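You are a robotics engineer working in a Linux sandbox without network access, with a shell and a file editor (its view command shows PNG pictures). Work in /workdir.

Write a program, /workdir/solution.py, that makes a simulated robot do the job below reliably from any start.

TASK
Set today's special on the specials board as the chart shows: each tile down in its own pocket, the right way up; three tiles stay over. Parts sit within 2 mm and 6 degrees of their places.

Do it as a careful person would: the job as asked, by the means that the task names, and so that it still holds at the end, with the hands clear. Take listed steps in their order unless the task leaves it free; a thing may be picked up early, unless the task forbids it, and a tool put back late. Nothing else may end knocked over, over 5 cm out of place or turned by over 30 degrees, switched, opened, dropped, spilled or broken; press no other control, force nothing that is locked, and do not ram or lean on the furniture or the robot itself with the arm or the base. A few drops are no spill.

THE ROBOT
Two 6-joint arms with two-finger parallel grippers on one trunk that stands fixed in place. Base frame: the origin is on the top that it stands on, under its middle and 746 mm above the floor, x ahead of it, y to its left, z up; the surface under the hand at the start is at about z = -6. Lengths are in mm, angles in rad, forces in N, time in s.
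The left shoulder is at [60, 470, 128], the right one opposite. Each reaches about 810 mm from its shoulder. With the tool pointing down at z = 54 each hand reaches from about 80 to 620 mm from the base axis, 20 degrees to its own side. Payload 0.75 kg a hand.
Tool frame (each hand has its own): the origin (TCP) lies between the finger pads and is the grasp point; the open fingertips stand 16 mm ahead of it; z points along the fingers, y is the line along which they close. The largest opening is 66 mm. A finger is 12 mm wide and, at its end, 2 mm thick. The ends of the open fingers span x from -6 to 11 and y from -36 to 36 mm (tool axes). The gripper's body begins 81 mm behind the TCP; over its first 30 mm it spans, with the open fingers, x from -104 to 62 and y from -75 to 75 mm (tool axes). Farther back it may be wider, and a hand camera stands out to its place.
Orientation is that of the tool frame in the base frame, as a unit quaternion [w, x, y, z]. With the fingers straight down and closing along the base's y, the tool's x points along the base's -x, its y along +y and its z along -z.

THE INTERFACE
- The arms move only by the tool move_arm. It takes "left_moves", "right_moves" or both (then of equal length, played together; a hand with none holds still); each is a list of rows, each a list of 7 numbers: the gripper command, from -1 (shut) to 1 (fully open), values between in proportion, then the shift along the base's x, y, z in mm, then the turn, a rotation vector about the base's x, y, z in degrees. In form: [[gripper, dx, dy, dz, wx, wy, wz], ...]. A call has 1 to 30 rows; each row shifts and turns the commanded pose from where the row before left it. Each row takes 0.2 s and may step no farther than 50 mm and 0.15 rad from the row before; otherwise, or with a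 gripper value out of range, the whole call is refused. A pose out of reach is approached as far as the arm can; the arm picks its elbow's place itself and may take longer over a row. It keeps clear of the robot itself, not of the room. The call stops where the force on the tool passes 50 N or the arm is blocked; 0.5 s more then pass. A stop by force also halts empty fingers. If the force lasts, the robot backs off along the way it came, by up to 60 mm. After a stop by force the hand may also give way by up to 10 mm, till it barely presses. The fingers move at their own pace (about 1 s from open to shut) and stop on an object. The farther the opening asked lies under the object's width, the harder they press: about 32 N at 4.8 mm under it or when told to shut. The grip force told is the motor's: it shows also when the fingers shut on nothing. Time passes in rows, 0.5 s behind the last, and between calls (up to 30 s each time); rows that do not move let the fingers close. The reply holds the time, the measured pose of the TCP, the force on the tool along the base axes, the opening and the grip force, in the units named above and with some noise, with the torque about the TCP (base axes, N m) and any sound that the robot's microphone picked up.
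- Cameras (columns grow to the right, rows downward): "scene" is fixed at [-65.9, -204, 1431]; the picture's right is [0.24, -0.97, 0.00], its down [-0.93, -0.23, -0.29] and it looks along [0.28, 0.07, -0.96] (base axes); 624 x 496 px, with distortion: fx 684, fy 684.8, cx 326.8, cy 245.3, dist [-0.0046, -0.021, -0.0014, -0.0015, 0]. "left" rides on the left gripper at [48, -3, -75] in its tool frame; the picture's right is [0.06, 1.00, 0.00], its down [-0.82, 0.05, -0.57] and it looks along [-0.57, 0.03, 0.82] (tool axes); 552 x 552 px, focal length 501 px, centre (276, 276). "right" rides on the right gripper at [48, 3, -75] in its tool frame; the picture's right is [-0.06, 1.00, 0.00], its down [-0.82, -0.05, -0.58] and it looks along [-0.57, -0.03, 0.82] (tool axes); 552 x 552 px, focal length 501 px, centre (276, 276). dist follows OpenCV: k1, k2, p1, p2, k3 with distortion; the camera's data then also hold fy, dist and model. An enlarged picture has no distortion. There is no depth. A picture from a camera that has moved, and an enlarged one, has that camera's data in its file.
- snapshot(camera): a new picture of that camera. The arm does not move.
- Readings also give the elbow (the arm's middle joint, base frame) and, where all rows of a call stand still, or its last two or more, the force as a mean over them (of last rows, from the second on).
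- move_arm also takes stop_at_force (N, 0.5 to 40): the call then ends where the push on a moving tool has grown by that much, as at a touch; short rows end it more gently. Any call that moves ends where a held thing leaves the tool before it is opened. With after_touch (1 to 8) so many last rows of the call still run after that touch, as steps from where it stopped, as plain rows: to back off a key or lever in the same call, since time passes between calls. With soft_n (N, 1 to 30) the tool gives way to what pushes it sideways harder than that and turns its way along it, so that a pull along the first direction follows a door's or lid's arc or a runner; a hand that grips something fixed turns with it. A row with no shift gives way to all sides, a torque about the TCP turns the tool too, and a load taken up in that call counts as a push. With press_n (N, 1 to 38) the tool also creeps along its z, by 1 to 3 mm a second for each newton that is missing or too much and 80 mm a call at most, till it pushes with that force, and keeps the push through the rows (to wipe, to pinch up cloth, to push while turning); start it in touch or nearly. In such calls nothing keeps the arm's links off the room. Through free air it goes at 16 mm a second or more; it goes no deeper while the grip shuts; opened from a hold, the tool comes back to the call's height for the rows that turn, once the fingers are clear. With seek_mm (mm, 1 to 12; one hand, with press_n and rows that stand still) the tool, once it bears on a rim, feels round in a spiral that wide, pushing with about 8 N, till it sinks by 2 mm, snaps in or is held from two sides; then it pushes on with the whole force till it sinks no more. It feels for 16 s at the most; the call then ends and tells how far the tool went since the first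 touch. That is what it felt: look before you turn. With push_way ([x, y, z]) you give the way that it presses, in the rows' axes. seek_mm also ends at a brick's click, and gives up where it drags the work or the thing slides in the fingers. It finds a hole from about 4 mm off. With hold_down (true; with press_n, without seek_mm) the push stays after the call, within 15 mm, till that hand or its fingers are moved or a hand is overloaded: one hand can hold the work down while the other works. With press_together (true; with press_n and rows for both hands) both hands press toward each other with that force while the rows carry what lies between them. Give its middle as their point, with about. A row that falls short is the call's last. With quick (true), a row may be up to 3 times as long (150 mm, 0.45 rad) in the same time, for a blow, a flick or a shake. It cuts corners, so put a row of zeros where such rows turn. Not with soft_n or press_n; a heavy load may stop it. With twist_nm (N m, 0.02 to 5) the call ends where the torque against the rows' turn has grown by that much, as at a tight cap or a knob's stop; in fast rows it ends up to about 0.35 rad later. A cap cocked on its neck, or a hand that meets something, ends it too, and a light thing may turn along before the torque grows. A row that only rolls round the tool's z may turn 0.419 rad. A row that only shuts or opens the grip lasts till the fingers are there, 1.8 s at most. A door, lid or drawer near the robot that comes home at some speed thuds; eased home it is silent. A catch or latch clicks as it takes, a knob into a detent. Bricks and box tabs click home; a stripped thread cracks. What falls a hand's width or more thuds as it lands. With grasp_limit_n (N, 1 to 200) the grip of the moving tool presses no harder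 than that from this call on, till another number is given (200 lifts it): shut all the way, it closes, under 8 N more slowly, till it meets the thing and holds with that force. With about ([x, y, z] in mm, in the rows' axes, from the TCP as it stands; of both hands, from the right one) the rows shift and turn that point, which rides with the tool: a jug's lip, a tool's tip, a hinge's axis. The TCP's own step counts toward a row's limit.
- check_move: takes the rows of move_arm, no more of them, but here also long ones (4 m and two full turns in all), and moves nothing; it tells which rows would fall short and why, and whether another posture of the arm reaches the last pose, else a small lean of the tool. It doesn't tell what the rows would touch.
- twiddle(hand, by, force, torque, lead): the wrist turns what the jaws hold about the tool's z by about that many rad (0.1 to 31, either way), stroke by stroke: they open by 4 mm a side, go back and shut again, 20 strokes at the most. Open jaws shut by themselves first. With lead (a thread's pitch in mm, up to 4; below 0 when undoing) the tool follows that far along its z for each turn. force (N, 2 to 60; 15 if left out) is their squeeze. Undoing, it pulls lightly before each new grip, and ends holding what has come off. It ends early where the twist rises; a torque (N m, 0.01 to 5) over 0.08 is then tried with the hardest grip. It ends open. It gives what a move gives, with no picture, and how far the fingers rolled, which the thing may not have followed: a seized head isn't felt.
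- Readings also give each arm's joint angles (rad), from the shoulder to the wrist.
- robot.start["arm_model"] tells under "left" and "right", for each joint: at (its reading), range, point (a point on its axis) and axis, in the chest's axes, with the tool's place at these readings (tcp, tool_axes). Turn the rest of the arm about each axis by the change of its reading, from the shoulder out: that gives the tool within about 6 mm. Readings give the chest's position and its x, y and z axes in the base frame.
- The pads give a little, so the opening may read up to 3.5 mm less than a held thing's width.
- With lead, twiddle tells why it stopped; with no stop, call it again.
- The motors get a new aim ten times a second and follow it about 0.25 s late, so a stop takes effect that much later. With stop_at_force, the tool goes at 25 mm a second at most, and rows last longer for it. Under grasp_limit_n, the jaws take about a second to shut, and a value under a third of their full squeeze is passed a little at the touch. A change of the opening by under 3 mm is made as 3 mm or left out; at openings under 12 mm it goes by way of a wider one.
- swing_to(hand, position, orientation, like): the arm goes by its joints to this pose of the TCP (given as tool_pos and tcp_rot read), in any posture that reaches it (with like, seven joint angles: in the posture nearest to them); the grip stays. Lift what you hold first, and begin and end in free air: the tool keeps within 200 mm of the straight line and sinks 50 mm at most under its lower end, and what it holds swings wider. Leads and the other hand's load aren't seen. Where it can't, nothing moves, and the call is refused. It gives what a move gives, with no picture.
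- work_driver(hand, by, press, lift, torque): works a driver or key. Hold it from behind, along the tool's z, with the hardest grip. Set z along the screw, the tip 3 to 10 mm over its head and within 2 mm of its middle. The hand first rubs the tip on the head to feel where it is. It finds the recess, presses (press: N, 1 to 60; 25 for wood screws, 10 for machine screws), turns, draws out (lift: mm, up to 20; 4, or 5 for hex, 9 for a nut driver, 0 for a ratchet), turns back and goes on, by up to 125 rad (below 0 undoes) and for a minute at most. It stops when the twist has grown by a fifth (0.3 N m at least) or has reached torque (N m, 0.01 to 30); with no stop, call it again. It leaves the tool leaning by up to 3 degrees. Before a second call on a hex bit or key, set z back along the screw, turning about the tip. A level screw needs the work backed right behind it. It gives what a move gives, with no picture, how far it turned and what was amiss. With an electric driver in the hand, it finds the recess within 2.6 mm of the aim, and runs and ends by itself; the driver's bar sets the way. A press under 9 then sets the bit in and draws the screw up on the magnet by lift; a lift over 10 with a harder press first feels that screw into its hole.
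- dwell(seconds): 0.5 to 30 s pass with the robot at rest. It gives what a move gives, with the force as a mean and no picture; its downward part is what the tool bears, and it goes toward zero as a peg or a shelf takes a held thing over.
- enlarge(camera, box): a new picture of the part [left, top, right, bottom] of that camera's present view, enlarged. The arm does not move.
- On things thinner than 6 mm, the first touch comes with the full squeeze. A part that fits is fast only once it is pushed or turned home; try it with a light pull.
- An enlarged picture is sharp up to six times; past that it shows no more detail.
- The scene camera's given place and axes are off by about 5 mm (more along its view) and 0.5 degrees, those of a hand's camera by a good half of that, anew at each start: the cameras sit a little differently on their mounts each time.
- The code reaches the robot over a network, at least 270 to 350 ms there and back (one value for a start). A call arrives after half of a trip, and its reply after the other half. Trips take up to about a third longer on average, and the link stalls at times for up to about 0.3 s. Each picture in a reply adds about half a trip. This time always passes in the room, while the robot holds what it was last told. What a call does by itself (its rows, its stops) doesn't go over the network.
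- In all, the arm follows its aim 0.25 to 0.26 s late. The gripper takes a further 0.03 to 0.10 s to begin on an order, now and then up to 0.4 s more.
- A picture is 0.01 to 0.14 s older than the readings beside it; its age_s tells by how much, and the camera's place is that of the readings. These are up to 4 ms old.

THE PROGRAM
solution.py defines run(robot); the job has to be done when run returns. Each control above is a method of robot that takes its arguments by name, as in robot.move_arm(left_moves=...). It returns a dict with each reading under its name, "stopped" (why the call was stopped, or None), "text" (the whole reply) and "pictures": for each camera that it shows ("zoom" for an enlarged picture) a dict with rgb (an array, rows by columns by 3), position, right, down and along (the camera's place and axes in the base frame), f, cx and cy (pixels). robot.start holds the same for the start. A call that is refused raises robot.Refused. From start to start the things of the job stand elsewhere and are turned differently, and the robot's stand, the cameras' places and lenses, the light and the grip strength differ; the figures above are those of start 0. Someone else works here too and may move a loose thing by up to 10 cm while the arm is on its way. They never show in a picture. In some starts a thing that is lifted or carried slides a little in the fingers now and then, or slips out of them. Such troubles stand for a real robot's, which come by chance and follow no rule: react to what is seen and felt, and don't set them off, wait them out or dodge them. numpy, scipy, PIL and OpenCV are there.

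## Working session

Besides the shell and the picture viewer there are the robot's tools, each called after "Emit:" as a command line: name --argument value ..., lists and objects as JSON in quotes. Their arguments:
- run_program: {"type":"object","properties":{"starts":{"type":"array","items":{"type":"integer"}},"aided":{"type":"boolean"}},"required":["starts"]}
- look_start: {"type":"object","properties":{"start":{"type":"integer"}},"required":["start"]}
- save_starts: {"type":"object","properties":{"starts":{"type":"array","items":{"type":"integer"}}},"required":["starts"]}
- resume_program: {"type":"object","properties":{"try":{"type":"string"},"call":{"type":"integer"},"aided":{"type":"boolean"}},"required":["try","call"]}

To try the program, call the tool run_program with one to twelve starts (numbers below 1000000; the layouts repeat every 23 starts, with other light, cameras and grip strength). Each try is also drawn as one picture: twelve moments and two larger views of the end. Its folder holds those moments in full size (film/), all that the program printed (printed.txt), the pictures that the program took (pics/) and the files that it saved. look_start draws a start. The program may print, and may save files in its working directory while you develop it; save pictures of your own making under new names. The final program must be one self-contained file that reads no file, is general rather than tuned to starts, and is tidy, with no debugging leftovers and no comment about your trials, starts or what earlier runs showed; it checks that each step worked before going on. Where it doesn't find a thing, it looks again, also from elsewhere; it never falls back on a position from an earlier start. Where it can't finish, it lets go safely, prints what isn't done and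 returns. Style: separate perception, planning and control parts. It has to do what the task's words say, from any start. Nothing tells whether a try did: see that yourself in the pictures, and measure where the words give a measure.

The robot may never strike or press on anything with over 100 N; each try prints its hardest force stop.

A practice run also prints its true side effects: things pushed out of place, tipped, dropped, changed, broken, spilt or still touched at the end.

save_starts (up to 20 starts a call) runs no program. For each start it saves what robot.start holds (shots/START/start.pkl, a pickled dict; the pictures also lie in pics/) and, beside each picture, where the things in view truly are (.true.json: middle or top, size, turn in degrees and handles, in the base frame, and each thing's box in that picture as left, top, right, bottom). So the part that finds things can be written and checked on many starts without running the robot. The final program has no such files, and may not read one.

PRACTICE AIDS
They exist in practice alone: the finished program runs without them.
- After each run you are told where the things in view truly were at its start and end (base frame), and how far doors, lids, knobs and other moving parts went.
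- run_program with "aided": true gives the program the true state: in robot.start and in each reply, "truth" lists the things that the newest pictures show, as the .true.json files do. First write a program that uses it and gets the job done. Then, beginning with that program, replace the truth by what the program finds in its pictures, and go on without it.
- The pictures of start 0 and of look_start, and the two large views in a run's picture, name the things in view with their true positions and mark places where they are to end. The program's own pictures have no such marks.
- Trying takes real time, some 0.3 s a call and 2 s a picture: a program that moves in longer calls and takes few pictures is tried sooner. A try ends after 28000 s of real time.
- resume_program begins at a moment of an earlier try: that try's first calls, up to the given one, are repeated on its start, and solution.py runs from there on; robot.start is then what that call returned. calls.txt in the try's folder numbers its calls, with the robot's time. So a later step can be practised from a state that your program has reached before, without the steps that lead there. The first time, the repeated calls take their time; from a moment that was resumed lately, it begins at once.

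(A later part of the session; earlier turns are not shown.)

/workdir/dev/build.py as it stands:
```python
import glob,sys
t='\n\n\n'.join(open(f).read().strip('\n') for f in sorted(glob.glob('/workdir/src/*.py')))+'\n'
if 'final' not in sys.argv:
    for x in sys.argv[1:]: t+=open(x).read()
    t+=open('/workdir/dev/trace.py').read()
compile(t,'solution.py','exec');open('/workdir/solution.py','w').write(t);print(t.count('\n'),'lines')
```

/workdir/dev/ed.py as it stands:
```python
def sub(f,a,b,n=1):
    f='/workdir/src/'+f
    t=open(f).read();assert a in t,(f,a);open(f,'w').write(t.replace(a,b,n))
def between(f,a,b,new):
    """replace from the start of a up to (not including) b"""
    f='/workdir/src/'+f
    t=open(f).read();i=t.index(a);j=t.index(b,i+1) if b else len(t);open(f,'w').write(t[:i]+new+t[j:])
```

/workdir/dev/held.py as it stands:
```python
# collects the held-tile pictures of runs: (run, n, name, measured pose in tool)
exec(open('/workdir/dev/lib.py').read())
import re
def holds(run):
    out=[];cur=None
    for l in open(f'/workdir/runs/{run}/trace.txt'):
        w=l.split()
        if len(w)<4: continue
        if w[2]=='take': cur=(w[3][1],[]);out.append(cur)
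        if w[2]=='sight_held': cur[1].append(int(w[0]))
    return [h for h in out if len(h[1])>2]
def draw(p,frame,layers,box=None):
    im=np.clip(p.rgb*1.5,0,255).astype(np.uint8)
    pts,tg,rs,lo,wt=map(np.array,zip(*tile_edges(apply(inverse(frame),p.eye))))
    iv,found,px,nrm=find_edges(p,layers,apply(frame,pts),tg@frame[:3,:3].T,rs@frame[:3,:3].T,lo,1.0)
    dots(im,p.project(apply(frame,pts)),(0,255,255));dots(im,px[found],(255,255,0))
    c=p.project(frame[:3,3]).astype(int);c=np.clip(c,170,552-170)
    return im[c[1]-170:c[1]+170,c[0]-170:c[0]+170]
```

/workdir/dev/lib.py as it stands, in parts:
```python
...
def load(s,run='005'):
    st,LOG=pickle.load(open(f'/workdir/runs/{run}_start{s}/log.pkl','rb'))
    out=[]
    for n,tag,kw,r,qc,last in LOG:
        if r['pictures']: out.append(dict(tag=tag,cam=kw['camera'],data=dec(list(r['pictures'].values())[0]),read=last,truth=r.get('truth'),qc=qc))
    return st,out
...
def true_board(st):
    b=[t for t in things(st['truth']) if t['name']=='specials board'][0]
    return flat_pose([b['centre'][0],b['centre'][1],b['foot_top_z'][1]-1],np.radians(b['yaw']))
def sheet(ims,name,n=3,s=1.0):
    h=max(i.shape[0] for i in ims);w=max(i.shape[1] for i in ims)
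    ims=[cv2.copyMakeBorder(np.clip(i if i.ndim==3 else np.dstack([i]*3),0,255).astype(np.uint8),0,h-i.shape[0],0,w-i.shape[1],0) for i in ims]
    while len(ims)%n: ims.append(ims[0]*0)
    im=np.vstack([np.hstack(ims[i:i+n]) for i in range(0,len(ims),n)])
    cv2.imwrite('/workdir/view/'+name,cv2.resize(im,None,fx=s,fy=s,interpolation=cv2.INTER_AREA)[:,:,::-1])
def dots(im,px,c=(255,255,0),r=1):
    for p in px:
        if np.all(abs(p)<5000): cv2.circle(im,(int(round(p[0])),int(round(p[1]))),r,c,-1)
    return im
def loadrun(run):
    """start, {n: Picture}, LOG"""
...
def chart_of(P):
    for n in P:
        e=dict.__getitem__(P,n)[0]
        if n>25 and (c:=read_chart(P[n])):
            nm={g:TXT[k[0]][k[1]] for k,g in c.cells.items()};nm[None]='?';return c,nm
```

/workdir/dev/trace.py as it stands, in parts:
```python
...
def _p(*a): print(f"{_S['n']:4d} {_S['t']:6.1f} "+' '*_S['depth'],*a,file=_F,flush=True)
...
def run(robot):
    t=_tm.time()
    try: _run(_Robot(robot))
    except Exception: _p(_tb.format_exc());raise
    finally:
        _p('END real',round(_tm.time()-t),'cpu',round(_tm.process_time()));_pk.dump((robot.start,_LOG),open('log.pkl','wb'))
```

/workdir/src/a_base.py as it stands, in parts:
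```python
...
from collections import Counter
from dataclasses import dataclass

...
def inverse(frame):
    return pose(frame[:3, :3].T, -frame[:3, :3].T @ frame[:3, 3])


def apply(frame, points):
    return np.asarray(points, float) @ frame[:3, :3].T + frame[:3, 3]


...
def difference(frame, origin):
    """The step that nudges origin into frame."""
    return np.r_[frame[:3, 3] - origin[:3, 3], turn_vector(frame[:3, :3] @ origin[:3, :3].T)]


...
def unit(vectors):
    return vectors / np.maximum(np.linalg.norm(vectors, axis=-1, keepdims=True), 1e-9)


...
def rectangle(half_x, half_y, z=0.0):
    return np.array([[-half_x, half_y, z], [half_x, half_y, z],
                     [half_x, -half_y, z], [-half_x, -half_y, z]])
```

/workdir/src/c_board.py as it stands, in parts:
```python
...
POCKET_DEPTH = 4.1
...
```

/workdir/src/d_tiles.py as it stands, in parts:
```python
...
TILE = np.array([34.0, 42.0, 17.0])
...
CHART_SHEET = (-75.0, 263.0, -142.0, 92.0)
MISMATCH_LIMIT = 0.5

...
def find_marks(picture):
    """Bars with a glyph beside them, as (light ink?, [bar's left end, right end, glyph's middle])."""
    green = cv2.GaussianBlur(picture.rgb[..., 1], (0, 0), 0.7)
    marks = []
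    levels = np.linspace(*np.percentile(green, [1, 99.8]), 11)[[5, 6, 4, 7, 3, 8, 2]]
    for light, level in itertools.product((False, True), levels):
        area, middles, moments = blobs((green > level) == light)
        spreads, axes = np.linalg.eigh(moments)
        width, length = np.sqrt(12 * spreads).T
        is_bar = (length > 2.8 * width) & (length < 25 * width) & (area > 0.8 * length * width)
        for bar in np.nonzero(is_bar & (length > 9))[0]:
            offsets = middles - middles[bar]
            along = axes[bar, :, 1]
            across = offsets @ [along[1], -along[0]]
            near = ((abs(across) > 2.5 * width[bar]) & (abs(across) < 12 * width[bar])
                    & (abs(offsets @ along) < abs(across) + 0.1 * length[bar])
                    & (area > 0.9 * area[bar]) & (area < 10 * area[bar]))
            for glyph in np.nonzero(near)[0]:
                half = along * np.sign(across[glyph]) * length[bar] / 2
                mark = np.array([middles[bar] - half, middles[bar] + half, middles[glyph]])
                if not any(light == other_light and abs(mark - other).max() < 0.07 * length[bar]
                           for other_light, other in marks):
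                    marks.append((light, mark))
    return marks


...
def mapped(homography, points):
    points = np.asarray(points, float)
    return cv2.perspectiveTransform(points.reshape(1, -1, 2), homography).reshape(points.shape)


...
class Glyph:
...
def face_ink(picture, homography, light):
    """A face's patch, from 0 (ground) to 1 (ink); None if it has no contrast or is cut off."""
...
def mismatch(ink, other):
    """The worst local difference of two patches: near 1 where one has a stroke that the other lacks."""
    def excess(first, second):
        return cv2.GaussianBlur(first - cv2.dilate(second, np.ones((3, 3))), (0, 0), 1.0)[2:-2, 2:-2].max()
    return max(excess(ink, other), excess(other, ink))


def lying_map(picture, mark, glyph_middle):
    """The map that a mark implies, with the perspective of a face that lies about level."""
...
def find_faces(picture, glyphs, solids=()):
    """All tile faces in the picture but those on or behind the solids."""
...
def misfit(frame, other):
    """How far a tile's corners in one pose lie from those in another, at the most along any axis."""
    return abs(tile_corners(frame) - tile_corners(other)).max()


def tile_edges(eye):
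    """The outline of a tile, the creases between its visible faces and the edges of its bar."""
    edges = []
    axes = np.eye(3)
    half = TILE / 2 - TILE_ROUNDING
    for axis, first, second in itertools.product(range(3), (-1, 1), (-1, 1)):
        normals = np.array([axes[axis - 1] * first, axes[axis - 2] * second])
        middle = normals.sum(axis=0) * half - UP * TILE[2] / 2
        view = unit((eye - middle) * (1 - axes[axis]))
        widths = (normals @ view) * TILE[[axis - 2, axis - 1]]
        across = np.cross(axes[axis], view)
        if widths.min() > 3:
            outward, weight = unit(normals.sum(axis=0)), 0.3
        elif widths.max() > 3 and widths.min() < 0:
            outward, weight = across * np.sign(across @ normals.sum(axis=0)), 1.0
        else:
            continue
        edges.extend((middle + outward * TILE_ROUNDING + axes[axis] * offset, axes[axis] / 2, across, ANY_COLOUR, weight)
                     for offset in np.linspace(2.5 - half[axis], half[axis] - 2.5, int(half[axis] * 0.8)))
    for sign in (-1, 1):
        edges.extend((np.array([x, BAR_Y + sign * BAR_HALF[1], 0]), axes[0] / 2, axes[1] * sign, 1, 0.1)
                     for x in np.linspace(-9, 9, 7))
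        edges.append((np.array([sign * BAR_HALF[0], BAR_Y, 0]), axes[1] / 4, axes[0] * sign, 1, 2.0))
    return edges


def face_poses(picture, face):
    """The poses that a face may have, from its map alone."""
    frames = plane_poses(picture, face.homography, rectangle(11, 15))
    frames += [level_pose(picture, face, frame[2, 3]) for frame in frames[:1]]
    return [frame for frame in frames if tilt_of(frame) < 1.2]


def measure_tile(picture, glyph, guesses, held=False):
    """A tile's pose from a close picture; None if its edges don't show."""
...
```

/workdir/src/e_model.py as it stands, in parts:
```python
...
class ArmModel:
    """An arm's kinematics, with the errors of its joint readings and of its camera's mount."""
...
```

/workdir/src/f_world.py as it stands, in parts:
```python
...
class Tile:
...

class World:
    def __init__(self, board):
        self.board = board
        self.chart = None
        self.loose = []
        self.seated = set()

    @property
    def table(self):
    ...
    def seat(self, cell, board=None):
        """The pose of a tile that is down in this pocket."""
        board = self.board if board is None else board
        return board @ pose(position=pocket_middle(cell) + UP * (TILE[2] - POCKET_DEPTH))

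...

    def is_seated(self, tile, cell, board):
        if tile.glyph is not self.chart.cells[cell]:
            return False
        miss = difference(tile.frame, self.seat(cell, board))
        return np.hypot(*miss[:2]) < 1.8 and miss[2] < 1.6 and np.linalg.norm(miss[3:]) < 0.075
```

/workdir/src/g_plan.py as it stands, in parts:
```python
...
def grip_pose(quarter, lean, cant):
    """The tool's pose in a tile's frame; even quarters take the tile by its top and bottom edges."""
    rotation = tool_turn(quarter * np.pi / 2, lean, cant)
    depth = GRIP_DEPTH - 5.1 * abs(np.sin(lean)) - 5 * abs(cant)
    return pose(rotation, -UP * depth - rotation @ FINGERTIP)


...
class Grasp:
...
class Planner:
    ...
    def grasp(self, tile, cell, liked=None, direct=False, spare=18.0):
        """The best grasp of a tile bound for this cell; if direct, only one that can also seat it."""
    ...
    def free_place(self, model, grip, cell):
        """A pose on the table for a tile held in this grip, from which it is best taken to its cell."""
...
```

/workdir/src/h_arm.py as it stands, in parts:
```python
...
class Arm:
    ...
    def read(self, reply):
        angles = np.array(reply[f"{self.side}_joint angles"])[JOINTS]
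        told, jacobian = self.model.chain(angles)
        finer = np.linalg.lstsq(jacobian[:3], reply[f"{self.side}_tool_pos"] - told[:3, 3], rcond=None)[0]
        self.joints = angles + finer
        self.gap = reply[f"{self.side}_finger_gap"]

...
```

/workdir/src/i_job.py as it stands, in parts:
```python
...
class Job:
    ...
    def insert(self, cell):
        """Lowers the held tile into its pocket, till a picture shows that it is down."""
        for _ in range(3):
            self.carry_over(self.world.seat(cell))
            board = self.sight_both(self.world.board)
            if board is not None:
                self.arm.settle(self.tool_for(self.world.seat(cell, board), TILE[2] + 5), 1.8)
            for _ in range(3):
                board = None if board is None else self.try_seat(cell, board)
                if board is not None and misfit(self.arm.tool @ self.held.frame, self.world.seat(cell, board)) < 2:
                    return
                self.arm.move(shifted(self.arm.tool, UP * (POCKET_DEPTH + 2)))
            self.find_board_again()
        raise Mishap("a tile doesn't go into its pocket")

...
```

View /workdir/view/a.png

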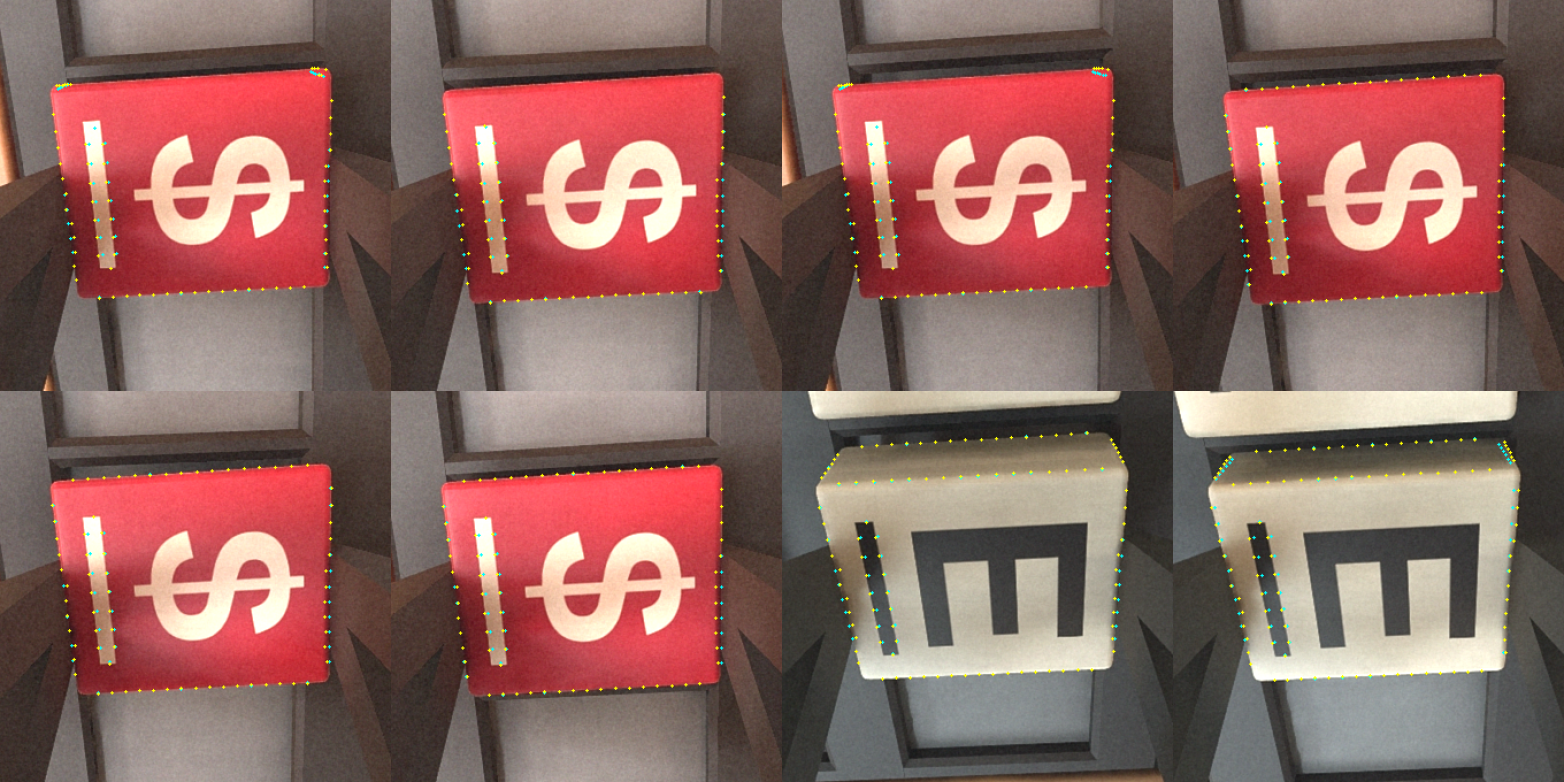

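```bash
cd /workdir && cat > /tmp/ev.py <<'E'
exec(open('/workdir/dev/held.py').read())
import os
if not os.path.exists('/tmp/held.pkl'):
    D=[]
    for run in ('012_start6','012_start5','012_start4','012_start9','012_start1'):
        st,P,LOG=loadrun(run);ch,nm=chart_of(P)
        for g,ns in holds(run):
            gl=[x for x in ch.glyphs if nm[x]==g][0];H=[]
            for n in ns[:3]:
                p=P[n];fs=[f for f in find_faces(p,[gl]) if f.glyph]
                if not fs: print('noface',run,n);continue
                f=min(fs,key=lambda f:np.linalg.norm(mapped(f.homography,[0,0])-[276,200]));H.append((n,face_poses(p,f)))
            D.append((run,g,gl.light,H))
    pickle.dump(D,open('/tmp/held.pkl','wb'))
D=pickle.load(open('/tmp/held.pkl','rb'));R={};A=[];B=[]
for run,g,light,H in D:
    if run not in R:R[run]=loadrun(run)[1]
    F=[]
    for n,gs in H:
        p=R[run][n];fr=measure_tile(p,Glyph(light,None,None),gs,True)
        if fr is None: print('none',run,n)
        else: F.append(inverse(p.tool)@fr)
    if len(F)==3:
        A.append(difference(F[1],F[0]));B.append(difference(F[2],F[1]))
for X in(A,B):
    X=np.array(X)*[1,1,1,57,57,57];print(len(X),X.mean(0),X.std(0),abs(X).max(0))
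E
python /tmp/ev.py; cat > /tmp/e.py <<'E'
exec(open('/workdir/dev/ed.py').read())
sub('d_tiles.py',"""        if widths.min() > 3:
            outward, weight = unit(normals.sum(axis=0)), 0.3
        elif widths.max() > 3 and widths.min() < 0:
            outward, weight = across * np.sign(across @ normals.sum(axis=0)), 1.0
        else:
            continue
""","""        if widths.max() < 0 or 0 < widths.min() < 2 or abs(unit(eye - middle)[axis]) > 0.96:
            continue
        if widths.min() > 0:
            outward, weight = unit(normals.sum(axis=0)), 0.3
        else:
            outward, weight = across * np.sign(across @ normals.sum(axis=0)), 1.0
""")
E
python /tmp/e.py; python /tmp/ev.py
```

```text
noface 012_start5 475
noface 012_start5 662
noface 012_start5 670
noface 012_start4 602
noface 012_start4 613
noface 012_start9 587
70 [ 0.03 -0.    0.03 -0.02 -0.27  0.01] [0.19 0.07 0.23 0.5  0.73 0.23] [1.19 0.27 1.05 2.12 3.63 1.6 ]
70 [-0.05 -0.    0.15 -0.01 -0.5   0.01] [0.24 0.09 0.38 0.47 0.71 0.28] [1.3  0.3  1.35 2.26 3.7  1.52]
70 [ 0.04  0.    0.02 -0.02 -0.24 -0.  ] [0.13 0.09 0.19 0.42 0.6  0.13] [0.79 0.53 0.9  1.48 3.63 0.7 ]
70 [-0.06 -0.    0.15  0.08 -0.44  0.06] [0.29 0.09 0.39 0.53 1.11 0.27] [1.51 0.3  1.35 3.15 6.36 1.43]
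```

```bash
cd /workdir && cat > /tmp/t.py <<'E'
exec(open('/workdir/dev/held.py').read())
ims=[]
for run,ns in (('012_start5',(475,662,670)),('012_start4',(602,613)),('012_start9',(587,))):
    st,P,LOG=loadrun(run);ch,nm=chart_of(P)
    for n in ns:
        gn=[g for g,k in holds(run) if n in k][0];g=[x for x in ch.glyphs if nm[x]==gn][0];p=P[n];im=p.rgb.astype(np.uint8)
        for l,m in find_marks(p):
            if l!=g.light or np.linalg.norm(m[0]-m[1])<70: continue
            h=lying_map(p,m,g.middle);ink=face_ink(p,h,g.light);dots(im,m,r=3)
            print(n,gn,m.ravel().round(),None if ink is None else (round(float(cv2.matchTemplate(ink, g.ink, cv2.TM_CCOEFF_NORMED)[0, 0]),2),round(float(mismatch(ink,g.ink)),2)))
        ims.append(im[:400])
sheet(ims,'a.png',3,.7)
E
python /tmp/t.py
```

```text
475 U [204. 179. 208. 252. 305. 232.] (0.47, 0.99)
662 O [437. 476. 366. 473. 409. 501.] (0.24, 0.99)
602 U [ 60. 536. 172. 539. 283. 217.] None
602 U [ 60. 536. 172. 539. 277. 335.] None
602 U [ 67. 539. 168. 540. 277. 335.] None
602 U [174. 160. 181. 239. 283. 217.] (0.44, 1.0)
602 U [ 72. 537. 167. 540. 289. 334.] None
613 U [174. 160. 181. 239. 283. 217.] (0.45, 1.0)
587 $ [ 94.  -6. 133. 177. 504. 162.] None
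```

View /workdir/view/a.png

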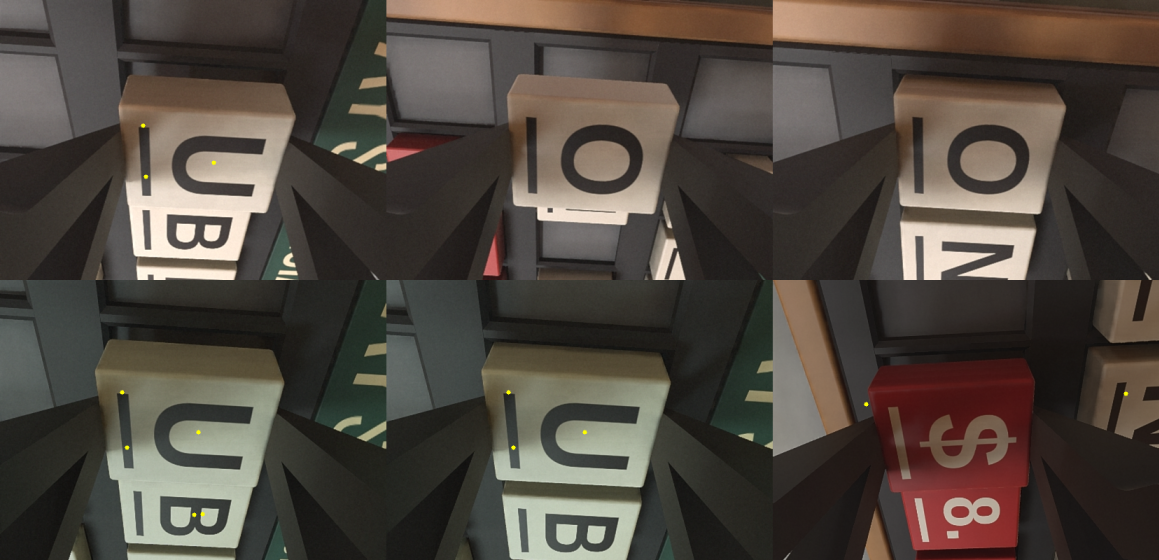

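```bash
cd /workdir && cat > /tmp/e.py <<'E'
exec(open('/workdir/dev/ed.py').read())
sub('d_tiles.py',"    levels = np.linspace(*np.percentile(green, [1, 99.8]), 11)[[5, 6, 4, 7, 3, 8, 2]]\n","    levels = np.interp(INK_LEVELS, (0, 1), np.percentile(green, [1, 99.8]))\n")
sub('d_tiles.py',"MISMATCH_LIMIT","INK_LEVELS = (0.5, 0.6, 0.4, 0.7, 0.3, 0.8, 0.24, 0.19, 0.15, 0.11)       # from dark to bright\nMISMATCH_LIMIT")
sub('i_job.py',"misfit(self.arm.tool @ self.held.frame, self.world.seat(cell, board)) < 2:","is_down(self.arm.tool @ self.held.frame, self.world.seat(cell, board)):")
between('f_world.py','    def is_seated',None,'''    def is_seated(self, tile, cell, board):
        return tile.glyph is self.chart.cells[cell] and is_down(tile.frame, self.seat(cell, board))
''')
sub('f_world.py','class World:','''def is_down(frame, seat):
    """Whether a tile lies in its seat with no corner up on the pocket's rim."""
    corners = rectangle(*TILE[:2] / 2)
    miss = apply(inverse(seat) @ frame, corners) - corners
    return abs(miss).max() < POCKET_DEPTH and miss[:, 2].max() < POCKET_DEPTH / 2


class World:''')
E
python /tmp/e.py; rm /tmp/held.pkl; python /tmp/ev.py; cat runs/012*/trace.txt | grep "is_seated.*True" | sed 's/.*\[//; s/\]//' | python -c "
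import sys,numpy as np
X=np.loadtxt(sys.stdin);print(len(X),X.mean(0).round(2),X.std(0).round(2),abs(X).max(0));print(np.sort(X[:,2]+abs(X[:,3])*17/57+abs(X[:,4])*21/57)[-8:])"; python dev/build.py
```

```text
noface 012_start5 471
noface 012_start4 602
noface 012_start4 613
noface 012_start9 587
71 [ 0.02  0.    0.03 -0.01 -0.16  0.  ] [0.2  0.09 0.2  0.41 0.94 0.13] [1.29 0.53 0.89 1.48 5.99 0.7 ]
71 [-0.04 -0.    0.14  0.07 -0.52  0.06] [0.34 0.09 0.4  0.53 1.26 0.27] [1.51 0.3  1.35 3.15 6.36 1.43]
106 [-0.12 -0.04 -0.62  0.21 -0.07 -0.02] [0.42 0.45 0.48 1.34 0.69 0.25] [1.1 1.5 1.9 3.3 3.2 0.7]
[0.68070175 0.86842105 0.87894737 0.90350877 0.92807018 0.99298246
 1.73508772 1.95789474]
1707 lines
```

Emit:
run_program --starts '[2302,2308,2309,2310,2315,2318]' --aided true

```text
start 2302: the program crashed; ended at 114 s after 53 calls; force stops 0; side effects: none; picture: runs/013_start2302/film.png
truly, at the start (base frame, mm): specials board middle [380.0, -33.0, 7.0], turned -86.0 degrees; letter tile middle [230.0, 360.0, 15.0], turned 111.0 degrees; letter tile middle [424.0, 337.0, 15.0], turned -100.0 degrees; letter tile middle [321.0, -282.0, 15.0], turned 1.0 degrees; letter tile middle [491.0, -342.0, 15.0], turned -27.0 degrees; letter tile middle [341.0, 204.0, 15.0], turned -83.0 degrees; letter tile middle [170.0, 303.0, 15.0], turned -53.0 degrees; letter tile middle [333.0, -360.0, 15.0], turned 99.0 degrees; letter tile middle [599.0, -350.0, 13.0], turned -53.0 degrees; letter tile middle [279.0, 193.0, 15.0], turned 88.0 degrees; price tile middle [363.0, -536.0, 5.0], turned 90.0 degrees; price tile middle [520.0, -229.0, 15.0], turned 146.0 degrees; price tile middle [464.0, 416.0, 10.0], turned -164.0 degrees; price tile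 middle [316.0, 292.0, 15.0], turned -155.0 degrees; spare letter tile middle [414.0, -260.0, 15.0], turned -81.0 degrees; tile board middle [317.0, 289.0, 2.0], turned -74.0 degrees
truly, at the end (base frame, mm): specials board middle [380.0, -33.0, 7.0], turned -86.0 degrees; letter tile middle [230.0, 360.0, 15.0], turned 111.0 degrees; letter tile middle [424.0, 337.0, 15.0], turned -100.0 degrees; letter tile middle [321.0, -282.0, 15.0], turned 1.0 degrees; letter tile middle [491.0, -342.0, 15.0], turned -27.0 degrees; letter tile middle [341.0, 204.0, 15.0], turned -83.0 degrees; letter tile middle [468.0, 249.0, 15.0], turned 158.0 degrees; letter tile middle [170.0, 303.0, 15.0], turned -53.0 degrees; letter tile middle [333.0, -360.0, 15.0], turned 99.0 degrees; letter tile middle [599.0, -350.0, 13.0], turned -53.0 degrees; letter tile middle [279.0, 193.0, 15.0], turned 88.0 degrees; letter tile middle [427.0, -348.0, 15.0], turned -82.0 degrees; price tile middle [363.0, -536.0, 5.0], turned 90.0 degrees; price tile middle [520.0, -229.0, 15.0], turned 146.0 degrees; price tile middle [464.0, 416.0, 10.0], turned -164.0 degrees; price tile middle [316.0, 292.0, 15.0], turned -155.0 degrees
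Traceback (most recent call last):
  File "solution.py", line 1704, in run
    try: _run(_Robot(robot))
         ~~~~^^^^^^^^^^^^^^^
  File "solution.py", line 1620, in run
    step()
    ~~~~^^
  File "solution.py", line 1600, in work
    if not self.attempt(self.move_tile, tile, cell):
           ~~~~~~~~~~~~^^^^^^^^^^^^^^^^^^^^^^^^^^^^
  File "solution.py", line 1578, in attempt
    step(*arguments)
    ~~~~^^^^^^^^^^^^
  File "solution.py", line 1672, in _move_tile
    def _move_tile(self,tile,cell): _S['cell']=cell;return _mt(self,tile,cell)
                                                           ~~~^^^^^^^^^^^^^^^^
  File "solution.py", line 1658, in g
    try: r=f(*a,**k)
           ~^^^^^^^^
  File "solution.py", line 1545, in move_tile
    self.take(tile, cell)
    ~~~~~~~~~^^^^^^^^^^^^
  File "solution.py", line 1658, in g
    try: r=f(*a,**k)
           ~^^^^^^^^
  File "solution.py", line 1435, in take
    tile, grasp = self.approach(tile, cell)
                  ~~~~~~~~~~~~~^^^^^^^^^^^^
  File "solution.py", line 1431, in approach
    return seen, Grasp(grasp.model, seen.frame @ inverse(tile.frame) @ grasp.tool, grasp.width)
                 ~~~~~^^^^^^^^^^^^^^^^^^^^^^^^^^^^^^^^^^^^^^^^^^^^^^^^^^^^^^^^^^^^^^^^^^^^^^^^^
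TypeError: Grasp.__init__() missing 1 required positional argument: 'cost'

start 2308: the program crashed; ended at 94 s after 46 calls; force stops 0; side effects: none; picture: runs/013_start2308/film.png
truly, at the start (base frame, mm): specials board middle [405.0, -70.0, 9.0], turned -97.0 degrees; letter tile middle [223.0, 365.0, 13.0], turned 171.0 degrees; letter tile middle [469.0, 224.0, 17.0], turned -103.0 degrees; letter tile middle [261.0, -303.0, 17.0], turned -12.0 degrees; letter tile middle [450.0, -424.0, 17.0], turned -136.0 degrees; letter tile middle [312.0, 176.0, 17.0], turned 167.0 degrees; letter tile middle [468.0, 167.0, 17.0], turned 118.0 degrees; letter tile middle [202.0, 268.0, 13.0], turned -21.0 degrees; letter tile middle [159.0, -375.0, 7.0], turned 26.0 degrees; letter tile middle [426.0, -557.0, 13.0], turned -178.0 degrees; letter tile middle [239.0, 57.0, 7.0], turned 61.0 degrees; letter tile middle [349.0, -392.0, 17.0], turned -95.0 degrees; price tile middle [246.0, -434.0, 17.0], turned 106.0 degrees; price tile middle [426.0, -355.0, 17.0], turned -5.0 degrees; price tile middle [451.0, 302.0, 17.0], turned 114.0 degrees; price tile middle [377.0, 247.0, 17.0], turned 179.0 degrees
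truly, at the end (base frame, mm): specials board middle [405.0, -70.0, 9.0], turned -97.0 degrees; letter tile middle [223.0, 365.0, 13.0], turned 171.0 degrees; letter tile middle [469.0, 224.0, 17.0], turned -103.0 degrees; letter tile middle [261.0, -303.0, 17.0], turned -12.0 degrees; letter tile middle [450.0, -424.0, 17.0], turned -136.0 degrees; letter tile middle [468.0, 167.0, 17.0], turned 118.0 degrees; letter tile middle [202.0, 268.0, 13.0], turned -21.0 degrees; letter tile middle [159.0, -375.0, 7.0], turned 26.0 degrees; letter tile middle [426.0, -557.0, 13.0], turned -178.0 degrees; letter tile middle [239.0, 57.0, 7.0], turned 61.0 degrees; letter tile middle [349.0, -392.0, 17.0], turned -95.0 degrees; price tile middle [246.0, -434.0, 17.0], turned 106.0 degrees; price tile middle [426.0, -355.0, 17.0], turned -5.0 degrees; price tile middle [451.0, 302.0, 17.0], turned 114.0 degrees; price tile middle [377.0, 247.0, 17.0], turned 179.0 degrees; tile board middle [377.0, 244.0, 4.0], turned -100.0 degrees
Traceback (most recent call last):
  File "solution.py", line 1704, in run
    try: _run(_Robot(robot))
         ~~~~^^^^^^^^^^^^^^^
  File "solution.py", line 1620, in run
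    step()
    ~~~~^^
  File "solution.py", line 1600, in work
    if not self.attempt(self.move_tile, tile, cell):
           ~~~~~~~~~~~~^^^^^^^^^^^^^^^^^^^^^^^^^^^^
  File "solution.py", line 1578, in attempt
    step(*arguments)
    ~~~~^^^^^^^^^^^^
  File "solution.py", line 1672, in _move_tile
    def _move_tile(self,tile,cell): _S['cell']=cell;return _mt(self,tile,cell)
                                                           ~~~^^^^^^^^^^^^^^^^
  File "solution.py", line 1658, in g
    try: r=f(*a,**k)
           ~^^^^^^^^
  File "solution.py", line 1545, in move_tile
    self.take(tile, cell)
    ~~~~~~~~~^^^^^^^^^^^^
  File "solution.py", line 1658, in g
    try: r=f(*a,**k)
           ~^^^^^^^^
  File "solution.py", line 1435, in take
    tile, grasp = self.approach(tile, cell)
                  ~~~~~~~~~~~~~^^^^^^^^^^^^
  File "solution.py", line 1431, in approach
    return seen, Grasp(grasp.model, seen.frame @ inverse(tile.frame) @ grasp.tool, grasp.width)
                 ~~~~~^^^^^^^^^^^^^^^^^^^^^^^^^^^^^^^^^^^^^^^^^^^^^^^^^^^^^^^^^^^^^^^^^^^^^^^^^
TypeError: Grasp.__init__() missing 1 required positional argument: 'cost'

start 2309: the program crashed; ended at 105 s after 52 calls; force stops 0; side effects: none; picture: runs/013_start2309/film.png
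truly, at the start (base frame, mm): specials board middle [395.0, -17.0, 9.0], turned -88.0 degrees; letter tile middle [527.0, 375.0, 7.0], turned 146.0 degrees; letter tile middle [240.0, -291.0, 17.0], turned -1.0 degrees; letter tile middle [422.0, -369.0, 17.0], turned -131.0 degrees; letter tile middle [380.0, 230.0, 17.0], turned 101.0 degrees; letter tile middle [403.0, 297.0, 17.0], turned -110.0 degrees; letter tile middle [253.0, 320.0, 17.0], turned -27.0 degrees; letter tile middle [172.0, -384.0, 13.0], turned 72.0 degrees; letter tile middle [484.0, -457.0, 17.0], turned -85.0 degrees; letter tile middle [264.0, 236.0, 17.0], turned 2.0 degrees; letter tile middle [344.0, -360.0, 17.0], turned -84.0 degrees; price tile middle [211.0, -511.0, 17.0], turned -155.0 degrees; price tile middle [408.0, -290.0, 17.0], turned -108.0 degrees; price tile middle [516.0, 448.0, 12.0], turned -33.0 degrees; price tile middle [332.0, 332.0, 17.0], turned -173.0 degrees; spare letter tile middle [334.0, -272.0, 17.0], turned -83.0 degrees
truly, at the end (base frame, mm): specials board middle [395.0, -17.0, 9.0], turned -88.0 degrees; letter tile middle [257.0, 464.0, 17.0], turned -134.0 degrees; letter tile middle [527.0, 375.0, 7.0], turned 146.0 degrees; letter tile middle [240.0, -291.0, 17.0], turned -1.0 degrees; letter tile middle [422.0, -369.0, 17.0], turned -131.0 degrees; letter tile middle [380.0, 230.0, 17.0], turned 101.0 degrees; letter tile middle [403.0, 297.0, 17.0], turned -110.0 degrees; letter tile middle [253.0, 320.0, 17.0], turned -27.0 degrees; letter tile middle [172.0, -384.0, 13.0], turned 72.0 degrees; letter tile middle [484.0, -457.0, 17.0], turned -85.0 degrees; letter tile middle [264.0, 236.0, 17.0], turned 2.0 degrees; letter tile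 middle [344.0, -360.0, 17.0], turned -84.0 degrees; price tile middle [211.0, -511.0, 17.0], turned -155.0 degrees; price tile middle [408.0, -290.0, 17.0], turned -108.0 degrees; price tile middle [516.0, 448.0, 12.0], turned -33.0 degrees; price tile middle [332.0, 332.0, 17.0], turned -173.0 degrees
Traceback (most recent call last):
  File "solution.py", line 1704, in run
    try: _run(_Robot(robot))
         ~~~~^^^^^^^^^^^^^^^
  File "solution.py", line 1620, in run
    step()
    ~~~~^^
  File "solution.py", line 1600, in work
    if not self.attempt(self.move_tile, tile, cell):
           ~~~~~~~~~~~~^^^^^^^^^^^^^^^^^^^^^^^^^^^^
  File "solution.py", line 1578, in attempt
    step(*arguments)
    ~~~~^^^^^^^^^^^^
  File "solution.py", line 1672, in _move_tile
    def _move_tile(self,tile,cell): _S['cell']=cell;return _mt(self,tile,cell)
                                                           ~~~^^^^^^^^^^^^^^^^
  File "solution.py", line 1658, in g
    try: r=f(*a,**k)
           ~^^^^^^^^
  File "solution.py", line 1545, in move_tile
    self.take(tile, cell)
    ~~~~~~~~~^^^^^^^^^^^^
  File "solution.py", line 1658, in g
    try: r=f(*a,**k)
           ~^^^^^^^^
  File "solution.py", line 1435, in take
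    tile, grasp = self.approach(tile, cell)
                  ~~~~~~~~~~~~~^^^^^^^^^^^^
  File "solution.py", line 1431, in approach
    return seen, Grasp(grasp.model, seen.frame @ inverse(tile.frame) @ grasp.tool, grasp.width)
                 ~~~~~^^^^^^^^^^^^^^^^^^^^^^^^^^^^^^^^^^^^^^^^^^^^^^^^^^^^^^^^^^^^^^^^^^^^^^^^^
TypeError: Grasp.__init__() missing 1 required positional argument: 'cost'

start 2310: the program crashed; ended at 103 s after 48 calls; force stops 0; side effects: none; picture: runs/013_start2310/film.png
truly, at the start (base frame, mm): specials board middle [392.0, -12.0, 9.0], turned -83.0 degrees; letter tile middle [156.0, 374.0, 7.0], turned 165.0 degrees; letter tile middle [445.0, 287.0, 17.0], turned -90.0 degrees; letter tile middle [284.0, -267.0, 17.0], turned -5.0 degrees; letter tile middle [571.0, -370.0, 7.0], turned 103.0 degrees; letter tile middle [395.0, 215.0, 17.0], turned 165.0 degrees; letter tile middle [450.0, 206.0, 17.0], turned 3.0 degrees; letter tile middle [162.0, 252.0, 7.0], turned 54.0 degrees; letter tile middle [276.0, -333.0, 17.0], turned 133.0 degrees; letter tile middle [511.0, -401.0, 17.0], turned -10.0 degrees; letter tile middle [300.0, 178.0, 17.0], turned 6.0 degrees; letter tile middle [384.0, -343.0, 17.0], turned -88.0 degrees; price tile middle [366.0, -514.0, 7.0], turned -19.0 degrees; price tile middle [484.0, -285.0, 17.0], turned 35.0 degrees; price tile middle [409.0, 346.0, 17.0], turned 129.0 degrees; spare letter tile middle [379.0, -254.0, 17.0], turned -86.0 degrees
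truly, at the end (base frame, mm): specials board middle [392.0, -12.0, 9.0], turned -83.0 degrees; letter tile middle [156.0, 374.0, 7.0], turned 165.0 degrees; letter tile middle [284.0, -267.0, 17.0], turned -5.0 degrees; letter tile middle [571.0, -370.0, 7.0], turned 103.0 degrees; letter tile middle [395.0, 215.0, 17.0], turned 165.0 degrees; letter tile middle [450.0, 206.0, 17.0], turned 3.0 degrees; letter tile middle [162.0, 252.0, 7.0], turned 54.0 degrees; letter tile middle [276.0, -333.0, 17.0], turned 133.0 degrees; letter tile middle [511.0, -401.0, 17.0], turned -10.0 degrees; letter tile middle [300.0, 178.0, 17.0], turned 6.0 degrees; letter tile middle [384.0, -343.0, 17.0], turned -88.0 degrees; price tile middle [366.0, -514.0, 7.0], turned -19.0 degrees; price tile middle [484.0, -285.0, 17.0], turned 35.0 degrees; price tile middle [350.0, 288.0, 17.0], turned -168.0 degrees; tile board middle [350.0, 286.0, 3.0], turned -87.0 degrees; spare letter tile middle [346.0, 372.0, 17.0], turned 99.0 degrees
Traceback (most recent call last):
  File "solution.py", line 1704, in run
    try: _run(_Robot(robot))
         ~~~~^^^^^^^^^^^^^^^
  File "solution.py", line 1620, in run
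    step()
    ~~~~^^
  File "solution.py", line 1600, in work
    if not self.attempt(self.move_tile, tile, cell):
           ~~~~~~~~~~~~^^^^^^^^^^^^^^^^^^^^^^^^^^^^
  File "solution.py", line 1578, in attempt
    step(*arguments)
    ~~~~^^^^^^^^^^^^
  File "solution.py", line 1672, in _move_tile
    def _move_tile(self,tile,cell): _S['cell']=cell;return _mt(self,tile,cell)
                                                           ~~~^^^^^^^^^^^^^^^^
  File "solution.py", line 1658, in g
    try: r=f(*a,**k)
           ~^^^^^^^^
  File "solution.py", line 1545, in move_tile
    self.take(tile, cell)
    ~~~~~~~~~^^^^^^^^^^^^
  File "solution.py", line 1658, in g
    try: r=f(*a,**k)
           ~^^^^^^^^
  File "solution.py", line 1435, in take
    tile, grasp = self.approach(tile, cell)
                  ~~~~~~~~~~~~~^^^^^^^^^^^^
  File "solution.py", line 1431, in approach
    return seen, Grasp(grasp.model, seen.frame @ inverse(tile.frame) @ grasp.tool, grasp.width)
                 ~~~~~^^^^^^^^^^^^^^^^^^^^^^^^^^^^^^^^^^^^^^^^^^^^^^^^^^^^^^^^^^^^^^^^^^^^^^^^^
TypeError: Grasp.__init__() missing 1 required positional argument: 'cost'

start 2315: the program crashed; ended at 116 s after 54 calls; force stops 0; side effects: none; picture: runs/013_start2315/film.png
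truly, at the start (base frame, mm): specials board middle [388.0, 44.0, 3.0], turned -81.0 degrees; letter tile middle [201.0, 496.0, 11.0], turned 28.0 degrees; letter tile middle [463.0, 376.0, 11.0], turned -84.0 degrees; letter tile middle [327.0, -224.0, 11.0], turned -6.0 degrees; letter tile middle [574.0, -233.0, 11.0], turned -157.0 degrees; letter tile middle [368.0, 298.0, 11.0], turned 154.0 degrees; letter tile middle [456.0, 318.0, 11.0], turned 52.0 degrees; letter tile middle [189.0, 394.0, 11.0], turned -165.0 degrees; letter tile middle [287.0, -290.0, 11.0], turned -147.0 degrees; letter tile middle [516.0, -319.0, 11.0], turned 61.0 degrees; letter tile middle [210.0, 298.0, 11.0], turned 101.0 degrees; letter tile middle [424.0, -303.0, 11.0], turned -89.0 degrees; price tile middle [326.0, -438.0, 11.0], turned 132.0 degrees; price tile middle [517.0, -171.0, 11.0], turned -88.0 degrees; price tile middle [440.0, 496.0, 11.0], turned 168.0 degrees; price tile middle [331.0, 380.0, 11.0], turned -173.0 degrees
truly, at the end (base frame, mm): specials board middle [388.0, 44.0, 3.0], turned -81.0 degrees; letter tile middle [201.0, 496.0, 11.0], turned 28.0 degrees; letter tile middle [463.0, 376.0, 11.0], turned -84.0 degrees; letter tile middle [327.0, -224.0, 11.0], turned -6.0 degrees; letter tile middle [574.0, -233.0, 11.0], turned -157.0 degrees; letter tile middle [368.0, 298.0, 11.0], turned 154.0 degrees; letter tile middle [456.0, 318.0, 11.0], turned 52.0 degrees; letter tile middle [189.0, 394.0, 11.0], turned -165.0 degrees; letter tile middle [287.0, -290.0, 11.0], turned -147.0 degrees; letter tile middle [516.0, -319.0, 11.0], turned 61.0 degrees; letter tile middle [210.0, 298.0, 11.0], turned 101.0 degrees; letter tile middle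 [424.0, -303.0, 11.0], turned -89.0 degrees; price tile middle [326.0, -438.0, 11.0], turned 132.0 degrees; price tile middle [517.0, -171.0, 11.0], turned -88.0 degrees; price tile middle [440.0, 496.0, 11.0], turned 168.0 degrees; price tile middle [331.0, 380.0, 11.0], turned -173.0 degrees
Traceback (most recent call last):
  File "solution.py", line 1704, in run
    try: _run(_Robot(robot))
         ~~~~^^^^^^^^^^^^^^^
  File "solution.py", line 1620, in run
    step()
    ~~~~^^
  File "solution.py", line 1600, in work
    if not self.attempt(self.move_tile, tile, cell):
           ~~~~~~~~~~~~^^^^^^^^^^^^^^^^^^^^^^^^^^^^
  File "solution.py", line 1578, in attempt
    step(*arguments)
    ~~~~^^^^^^^^^^^^
  File "solution.py", line 1672, in _move_tile
    def _move_tile(self,tile,cell): _S['cell']=cell;return _mt(self,tile,cell)
                                                           ~~~^^^^^^^^^^^^^^^^
  File "solution.py", line 1658, in g
    try: r=f(*a,**k)
           ~^^^^^^^^
  File "solution.py", line 1545, in move_tile
    self.take(tile, cell)
    ~~~~~~~~~^^^^^^^^^^^^
  File "solution.py", line 1658, in g
    try: r=f(*a,**k)
           ~^^^^^^^^
  File "solution.py", line 1435, in take
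    tile, grasp = self.approach(tile, cell)
                  ~~~~~~~~~~~~~^^^^^^^^^^^^
  File "solution.py", line 1431, in approach
    return seen, Grasp(grasp.model, seen.frame @ inverse(tile.frame) @ grasp.tool, grasp.width)
                 ~~~~~^^^^^^^^^^^^^^^^^^^^^^^^^^^^^^^^^^^^^^^^^^^^^^^^^^^^^^^^^^^^^^^^^^^^^^^^^
TypeError: Grasp.__init__() missing 1 required positional argument: 'cost'

start 2318: the program crashed; ended at 108 s after 53 calls; force stops 0; side effects: none; picture: runs/013_start2318/film.png
truly, at the start (base frame, mm): specials board middle [385.0, 40.0, 8.0], turned -101.0 degrees; letter tile middle [438.0, 521.0, 6.0], turned -164.0 degrees; letter tile middle [633.0, 392.0, 6.0], turned -75.0 degrees; letter tile middle [235.0, -218.0, 16.0], turned -8.0 degrees; letter tile middle [411.0, -323.0, 16.0], turned -105.0 degrees; letter tile middle [438.0, 245.0, 16.0], turned 122.0 degrees; letter tile middle [591.0, 301.0, 16.0], turned -142.0 degrees; letter tile middle [362.0, 415.0, 16.0], turned 39.0 degrees; letter tile middle [207.0, -281.0, 16.0], turned -73.0 degrees; letter tile middle [402.0, -436.0, 16.0], turned -21.0 degrees; letter tile middle [363.0, 261.0, 16.0], turned 71.0 degrees; letter tile middle [329.0, -299.0, 16.0], turned -91.0 degrees; price tile middle [209.0, -452.0, 11.0], turned -88.0 degrees; price tile middle [400.0, -232.0, 16.0], turned 35.0 degrees; price tile middle [516.0, 522.0, 6.0], turned -49.0 degrees; price tile middle [438.0, 354.0, 16.0], turned -178.0 degrees
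truly, at the end (base frame, mm): specials board middle [385.0, 40.0, 8.0], turned -101.0 degrees; letter tile middle [438.0, 521.0, 6.0], turned -164.0 degrees; letter tile middle [633.0, 392.0, 6.0], turned -75.0 degrees; letter tile middle [235.0, -218.0, 16.0], turned -8.0 degrees; letter tile middle [411.0, -323.0, 16.0], turned -105.0 degrees; letter tile middle [438.0, 245.0, 16.0], turned 122.0 degrees; letter tile middle [591.0, 301.0, 16.0], turned -142.0 degrees; letter tile middle [362.0, 415.0, 16.0], turned 39.0 degrees; letter tile middle [207.0, -281.0, 16.0], turned -73.0 degrees; letter tile middle [402.0, -436.0, 16.0], turned -21.0 degrees; letter tile middle [363.0, 261.0, 16.0], turned 71.0 degrees; letter tile middle [329.0, -299.0, 16.0], turned -91.0 degrees; price tile middle [209.0, -452.0, 11.0], turned -88.0 degrees; price tile middle [400.0, -232.0, 16.0], turned 35.0 degrees; price tile middle [516.0, 522.0, 6.0], turned -49.0 degrees; price tile middle [438.0, 354.0, 16.0], turned -178.0 degrees
Traceback (most recent call last):
  File "solution.py", line 1704, in run
    try: _run(_Robot(robot))
         ~~~~^^^^^^^^^^^^^^^
  File "solution.py", line 1620, in run
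    step()
    ~~~~^^
  File "solution.py", line 1600, in work
    if not self.attempt(self.move_tile, tile, cell):
           ~~~~~~~~~~~~^^^^^^^^^^^^^^^^^^^^^^^^^^^^
  File "solution.py", line 1578, in attempt
    step(*arguments)
    ~~~~^^^^^^^^^^^^
  File "solution.py", line 1672, in _move_tile
    def _move_tile(self,tile,cell): _S['cell']=cell;return _mt(self,tile,cell)
                                                           ~~~^^^^^^^^^^^^^^^^
  File "solution.py", line 1658, in g
    try: r=f(*a,**k)
           ~^^^^^^^^
  File "solution.py", line 1545, in move_tile
    self.take(tile, cell)
    ~~~~~~~~~^^^^^^^^^^^^
  File "solution.py", line 1658, in g
    try: r=f(*a,**k)
           ~^^^^^^^^
  File "solution.py", line 1435, in take
    tile, grasp = self.approach(tile, cell)
                  ~~~~~~~~~~~~~^^^^^^^^^^^^
  File "solution.py", line 1431, in approach
    return seen, Grasp(grasp.model, seen.frame @ inverse(tile.frame) @ grasp.tool, grasp.width)
                 ~~~~~^^^^^^^^^^^^^^^^^^^^^^^^^^^^^^^^^^^^^^^^^^^^^^^^^^^^^^^^^^^^^^^^^^^^^^^^^
TypeError: Grasp.__init__() missing 1 required positional argument: 'cost'
```

```bash
cd /workdir; python dev/stats.py 013
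```

```text
013_start2302 53  113.7  END real 96 cpu 12 | goes {} asides 0 checks 0 / 0 refind 0 searches 1
     1 x Traceback (most recent call last): ['53']
013_start2308 46   93.8  END real 82 cpu 8 | goes {} asides 0 checks 0 / 0 refind 0 searches 1
     1 x Traceback (most recent call last): ['46']
013_start2309 52  104.3  END real 93 cpu 11 | goes {} asides 0 checks 0 / 0 refind 0 searches 1
     1 x Traceback (most recent call last): ['52']
013_start2310 48  102.1  END real 89 cpu 11 | goes {} asides 0 checks 0 / 0 refind 0 searches 1
     1 x Traceback (most recent call last): ['48']
013_start2315 54  115.8  END real 101 cpu 15 | goes {} asides 0 checks 0 / 0 refind 0 searches 1
     1 x Traceback (most recent call last): ['54']
013_start2318 53  107.5  END real 91 cpu 10 | goes {} asides 0 checks 0 / 0 refind 0 searches 1
     1 x Traceback (most recent call last): ['53']
```

```bash
cd /workdir && cat > /tmp/e.py <<'E'
exec(open('/workdir/dev/ed.py').read())
sub('i_job.py',"Grasp(grasp.model, seen.frame @ inverse(tile.frame) @ grasp.tool, grasp.width)","replace(grasp, tool=seen.frame @ inverse(tile.frame) @ grasp.tool)")
sub('a_base.py',"from dataclasses import dataclass","from dataclasses import dataclass, replace")
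t=open('/workdir/dev/trace.py').read()
t=t.replace("except Exception: _p(_tb.format_exc());raise","except Exception as e: _p(_tb.format_exc());print('CRASH (see trace.txt)',repr(e))")
open('/workdir/dev/trace.py','w').write(t)
E
python /tmp/e.py; cat > /tmp/t.py <<'E'
exec(open('/workdir/dev/lib.py').read())
st,P,LOG=loadrun('012_start4')
M=[ArmModel(st,s) for s in('left','right')]
w=World(true_board(st));w.chart=chart_of(P)[0];pl=Planner(M,w)
for m in M:
  for c in ((0,4),(0,0),(2,1)):
    t=time.time();f=pl.free_place(m,grip_pose(1,0,0),c);g=pl.grasp(Tile(None,f,True),c);print(m.side,c,f[:3,3],g.model.side,round(g.cost,3),round(time.time()-t,1))
print(is_down(w.seat((0,0)),w.seat((0,0))))
E
python /tmp/t.py; python dev/build.py
```

```text
left (0, 4) [222.    69.05  12.  ] right 0.035 0.3
left (0, 0) [222.    69.05  12.  ] left 0.016 0.1
left (2, 1) [222.    69.05  12.  ] left 0.016 0.1
right (0, 4) [222.    69.05  12.  ] right 0.035 0.3
right (0, 0) [222.    69.05  12.  ] left 0.016 0.1
right (2, 1) [222.    69.05  12.  ] left 0.016 0.1
True
1707 lines
```

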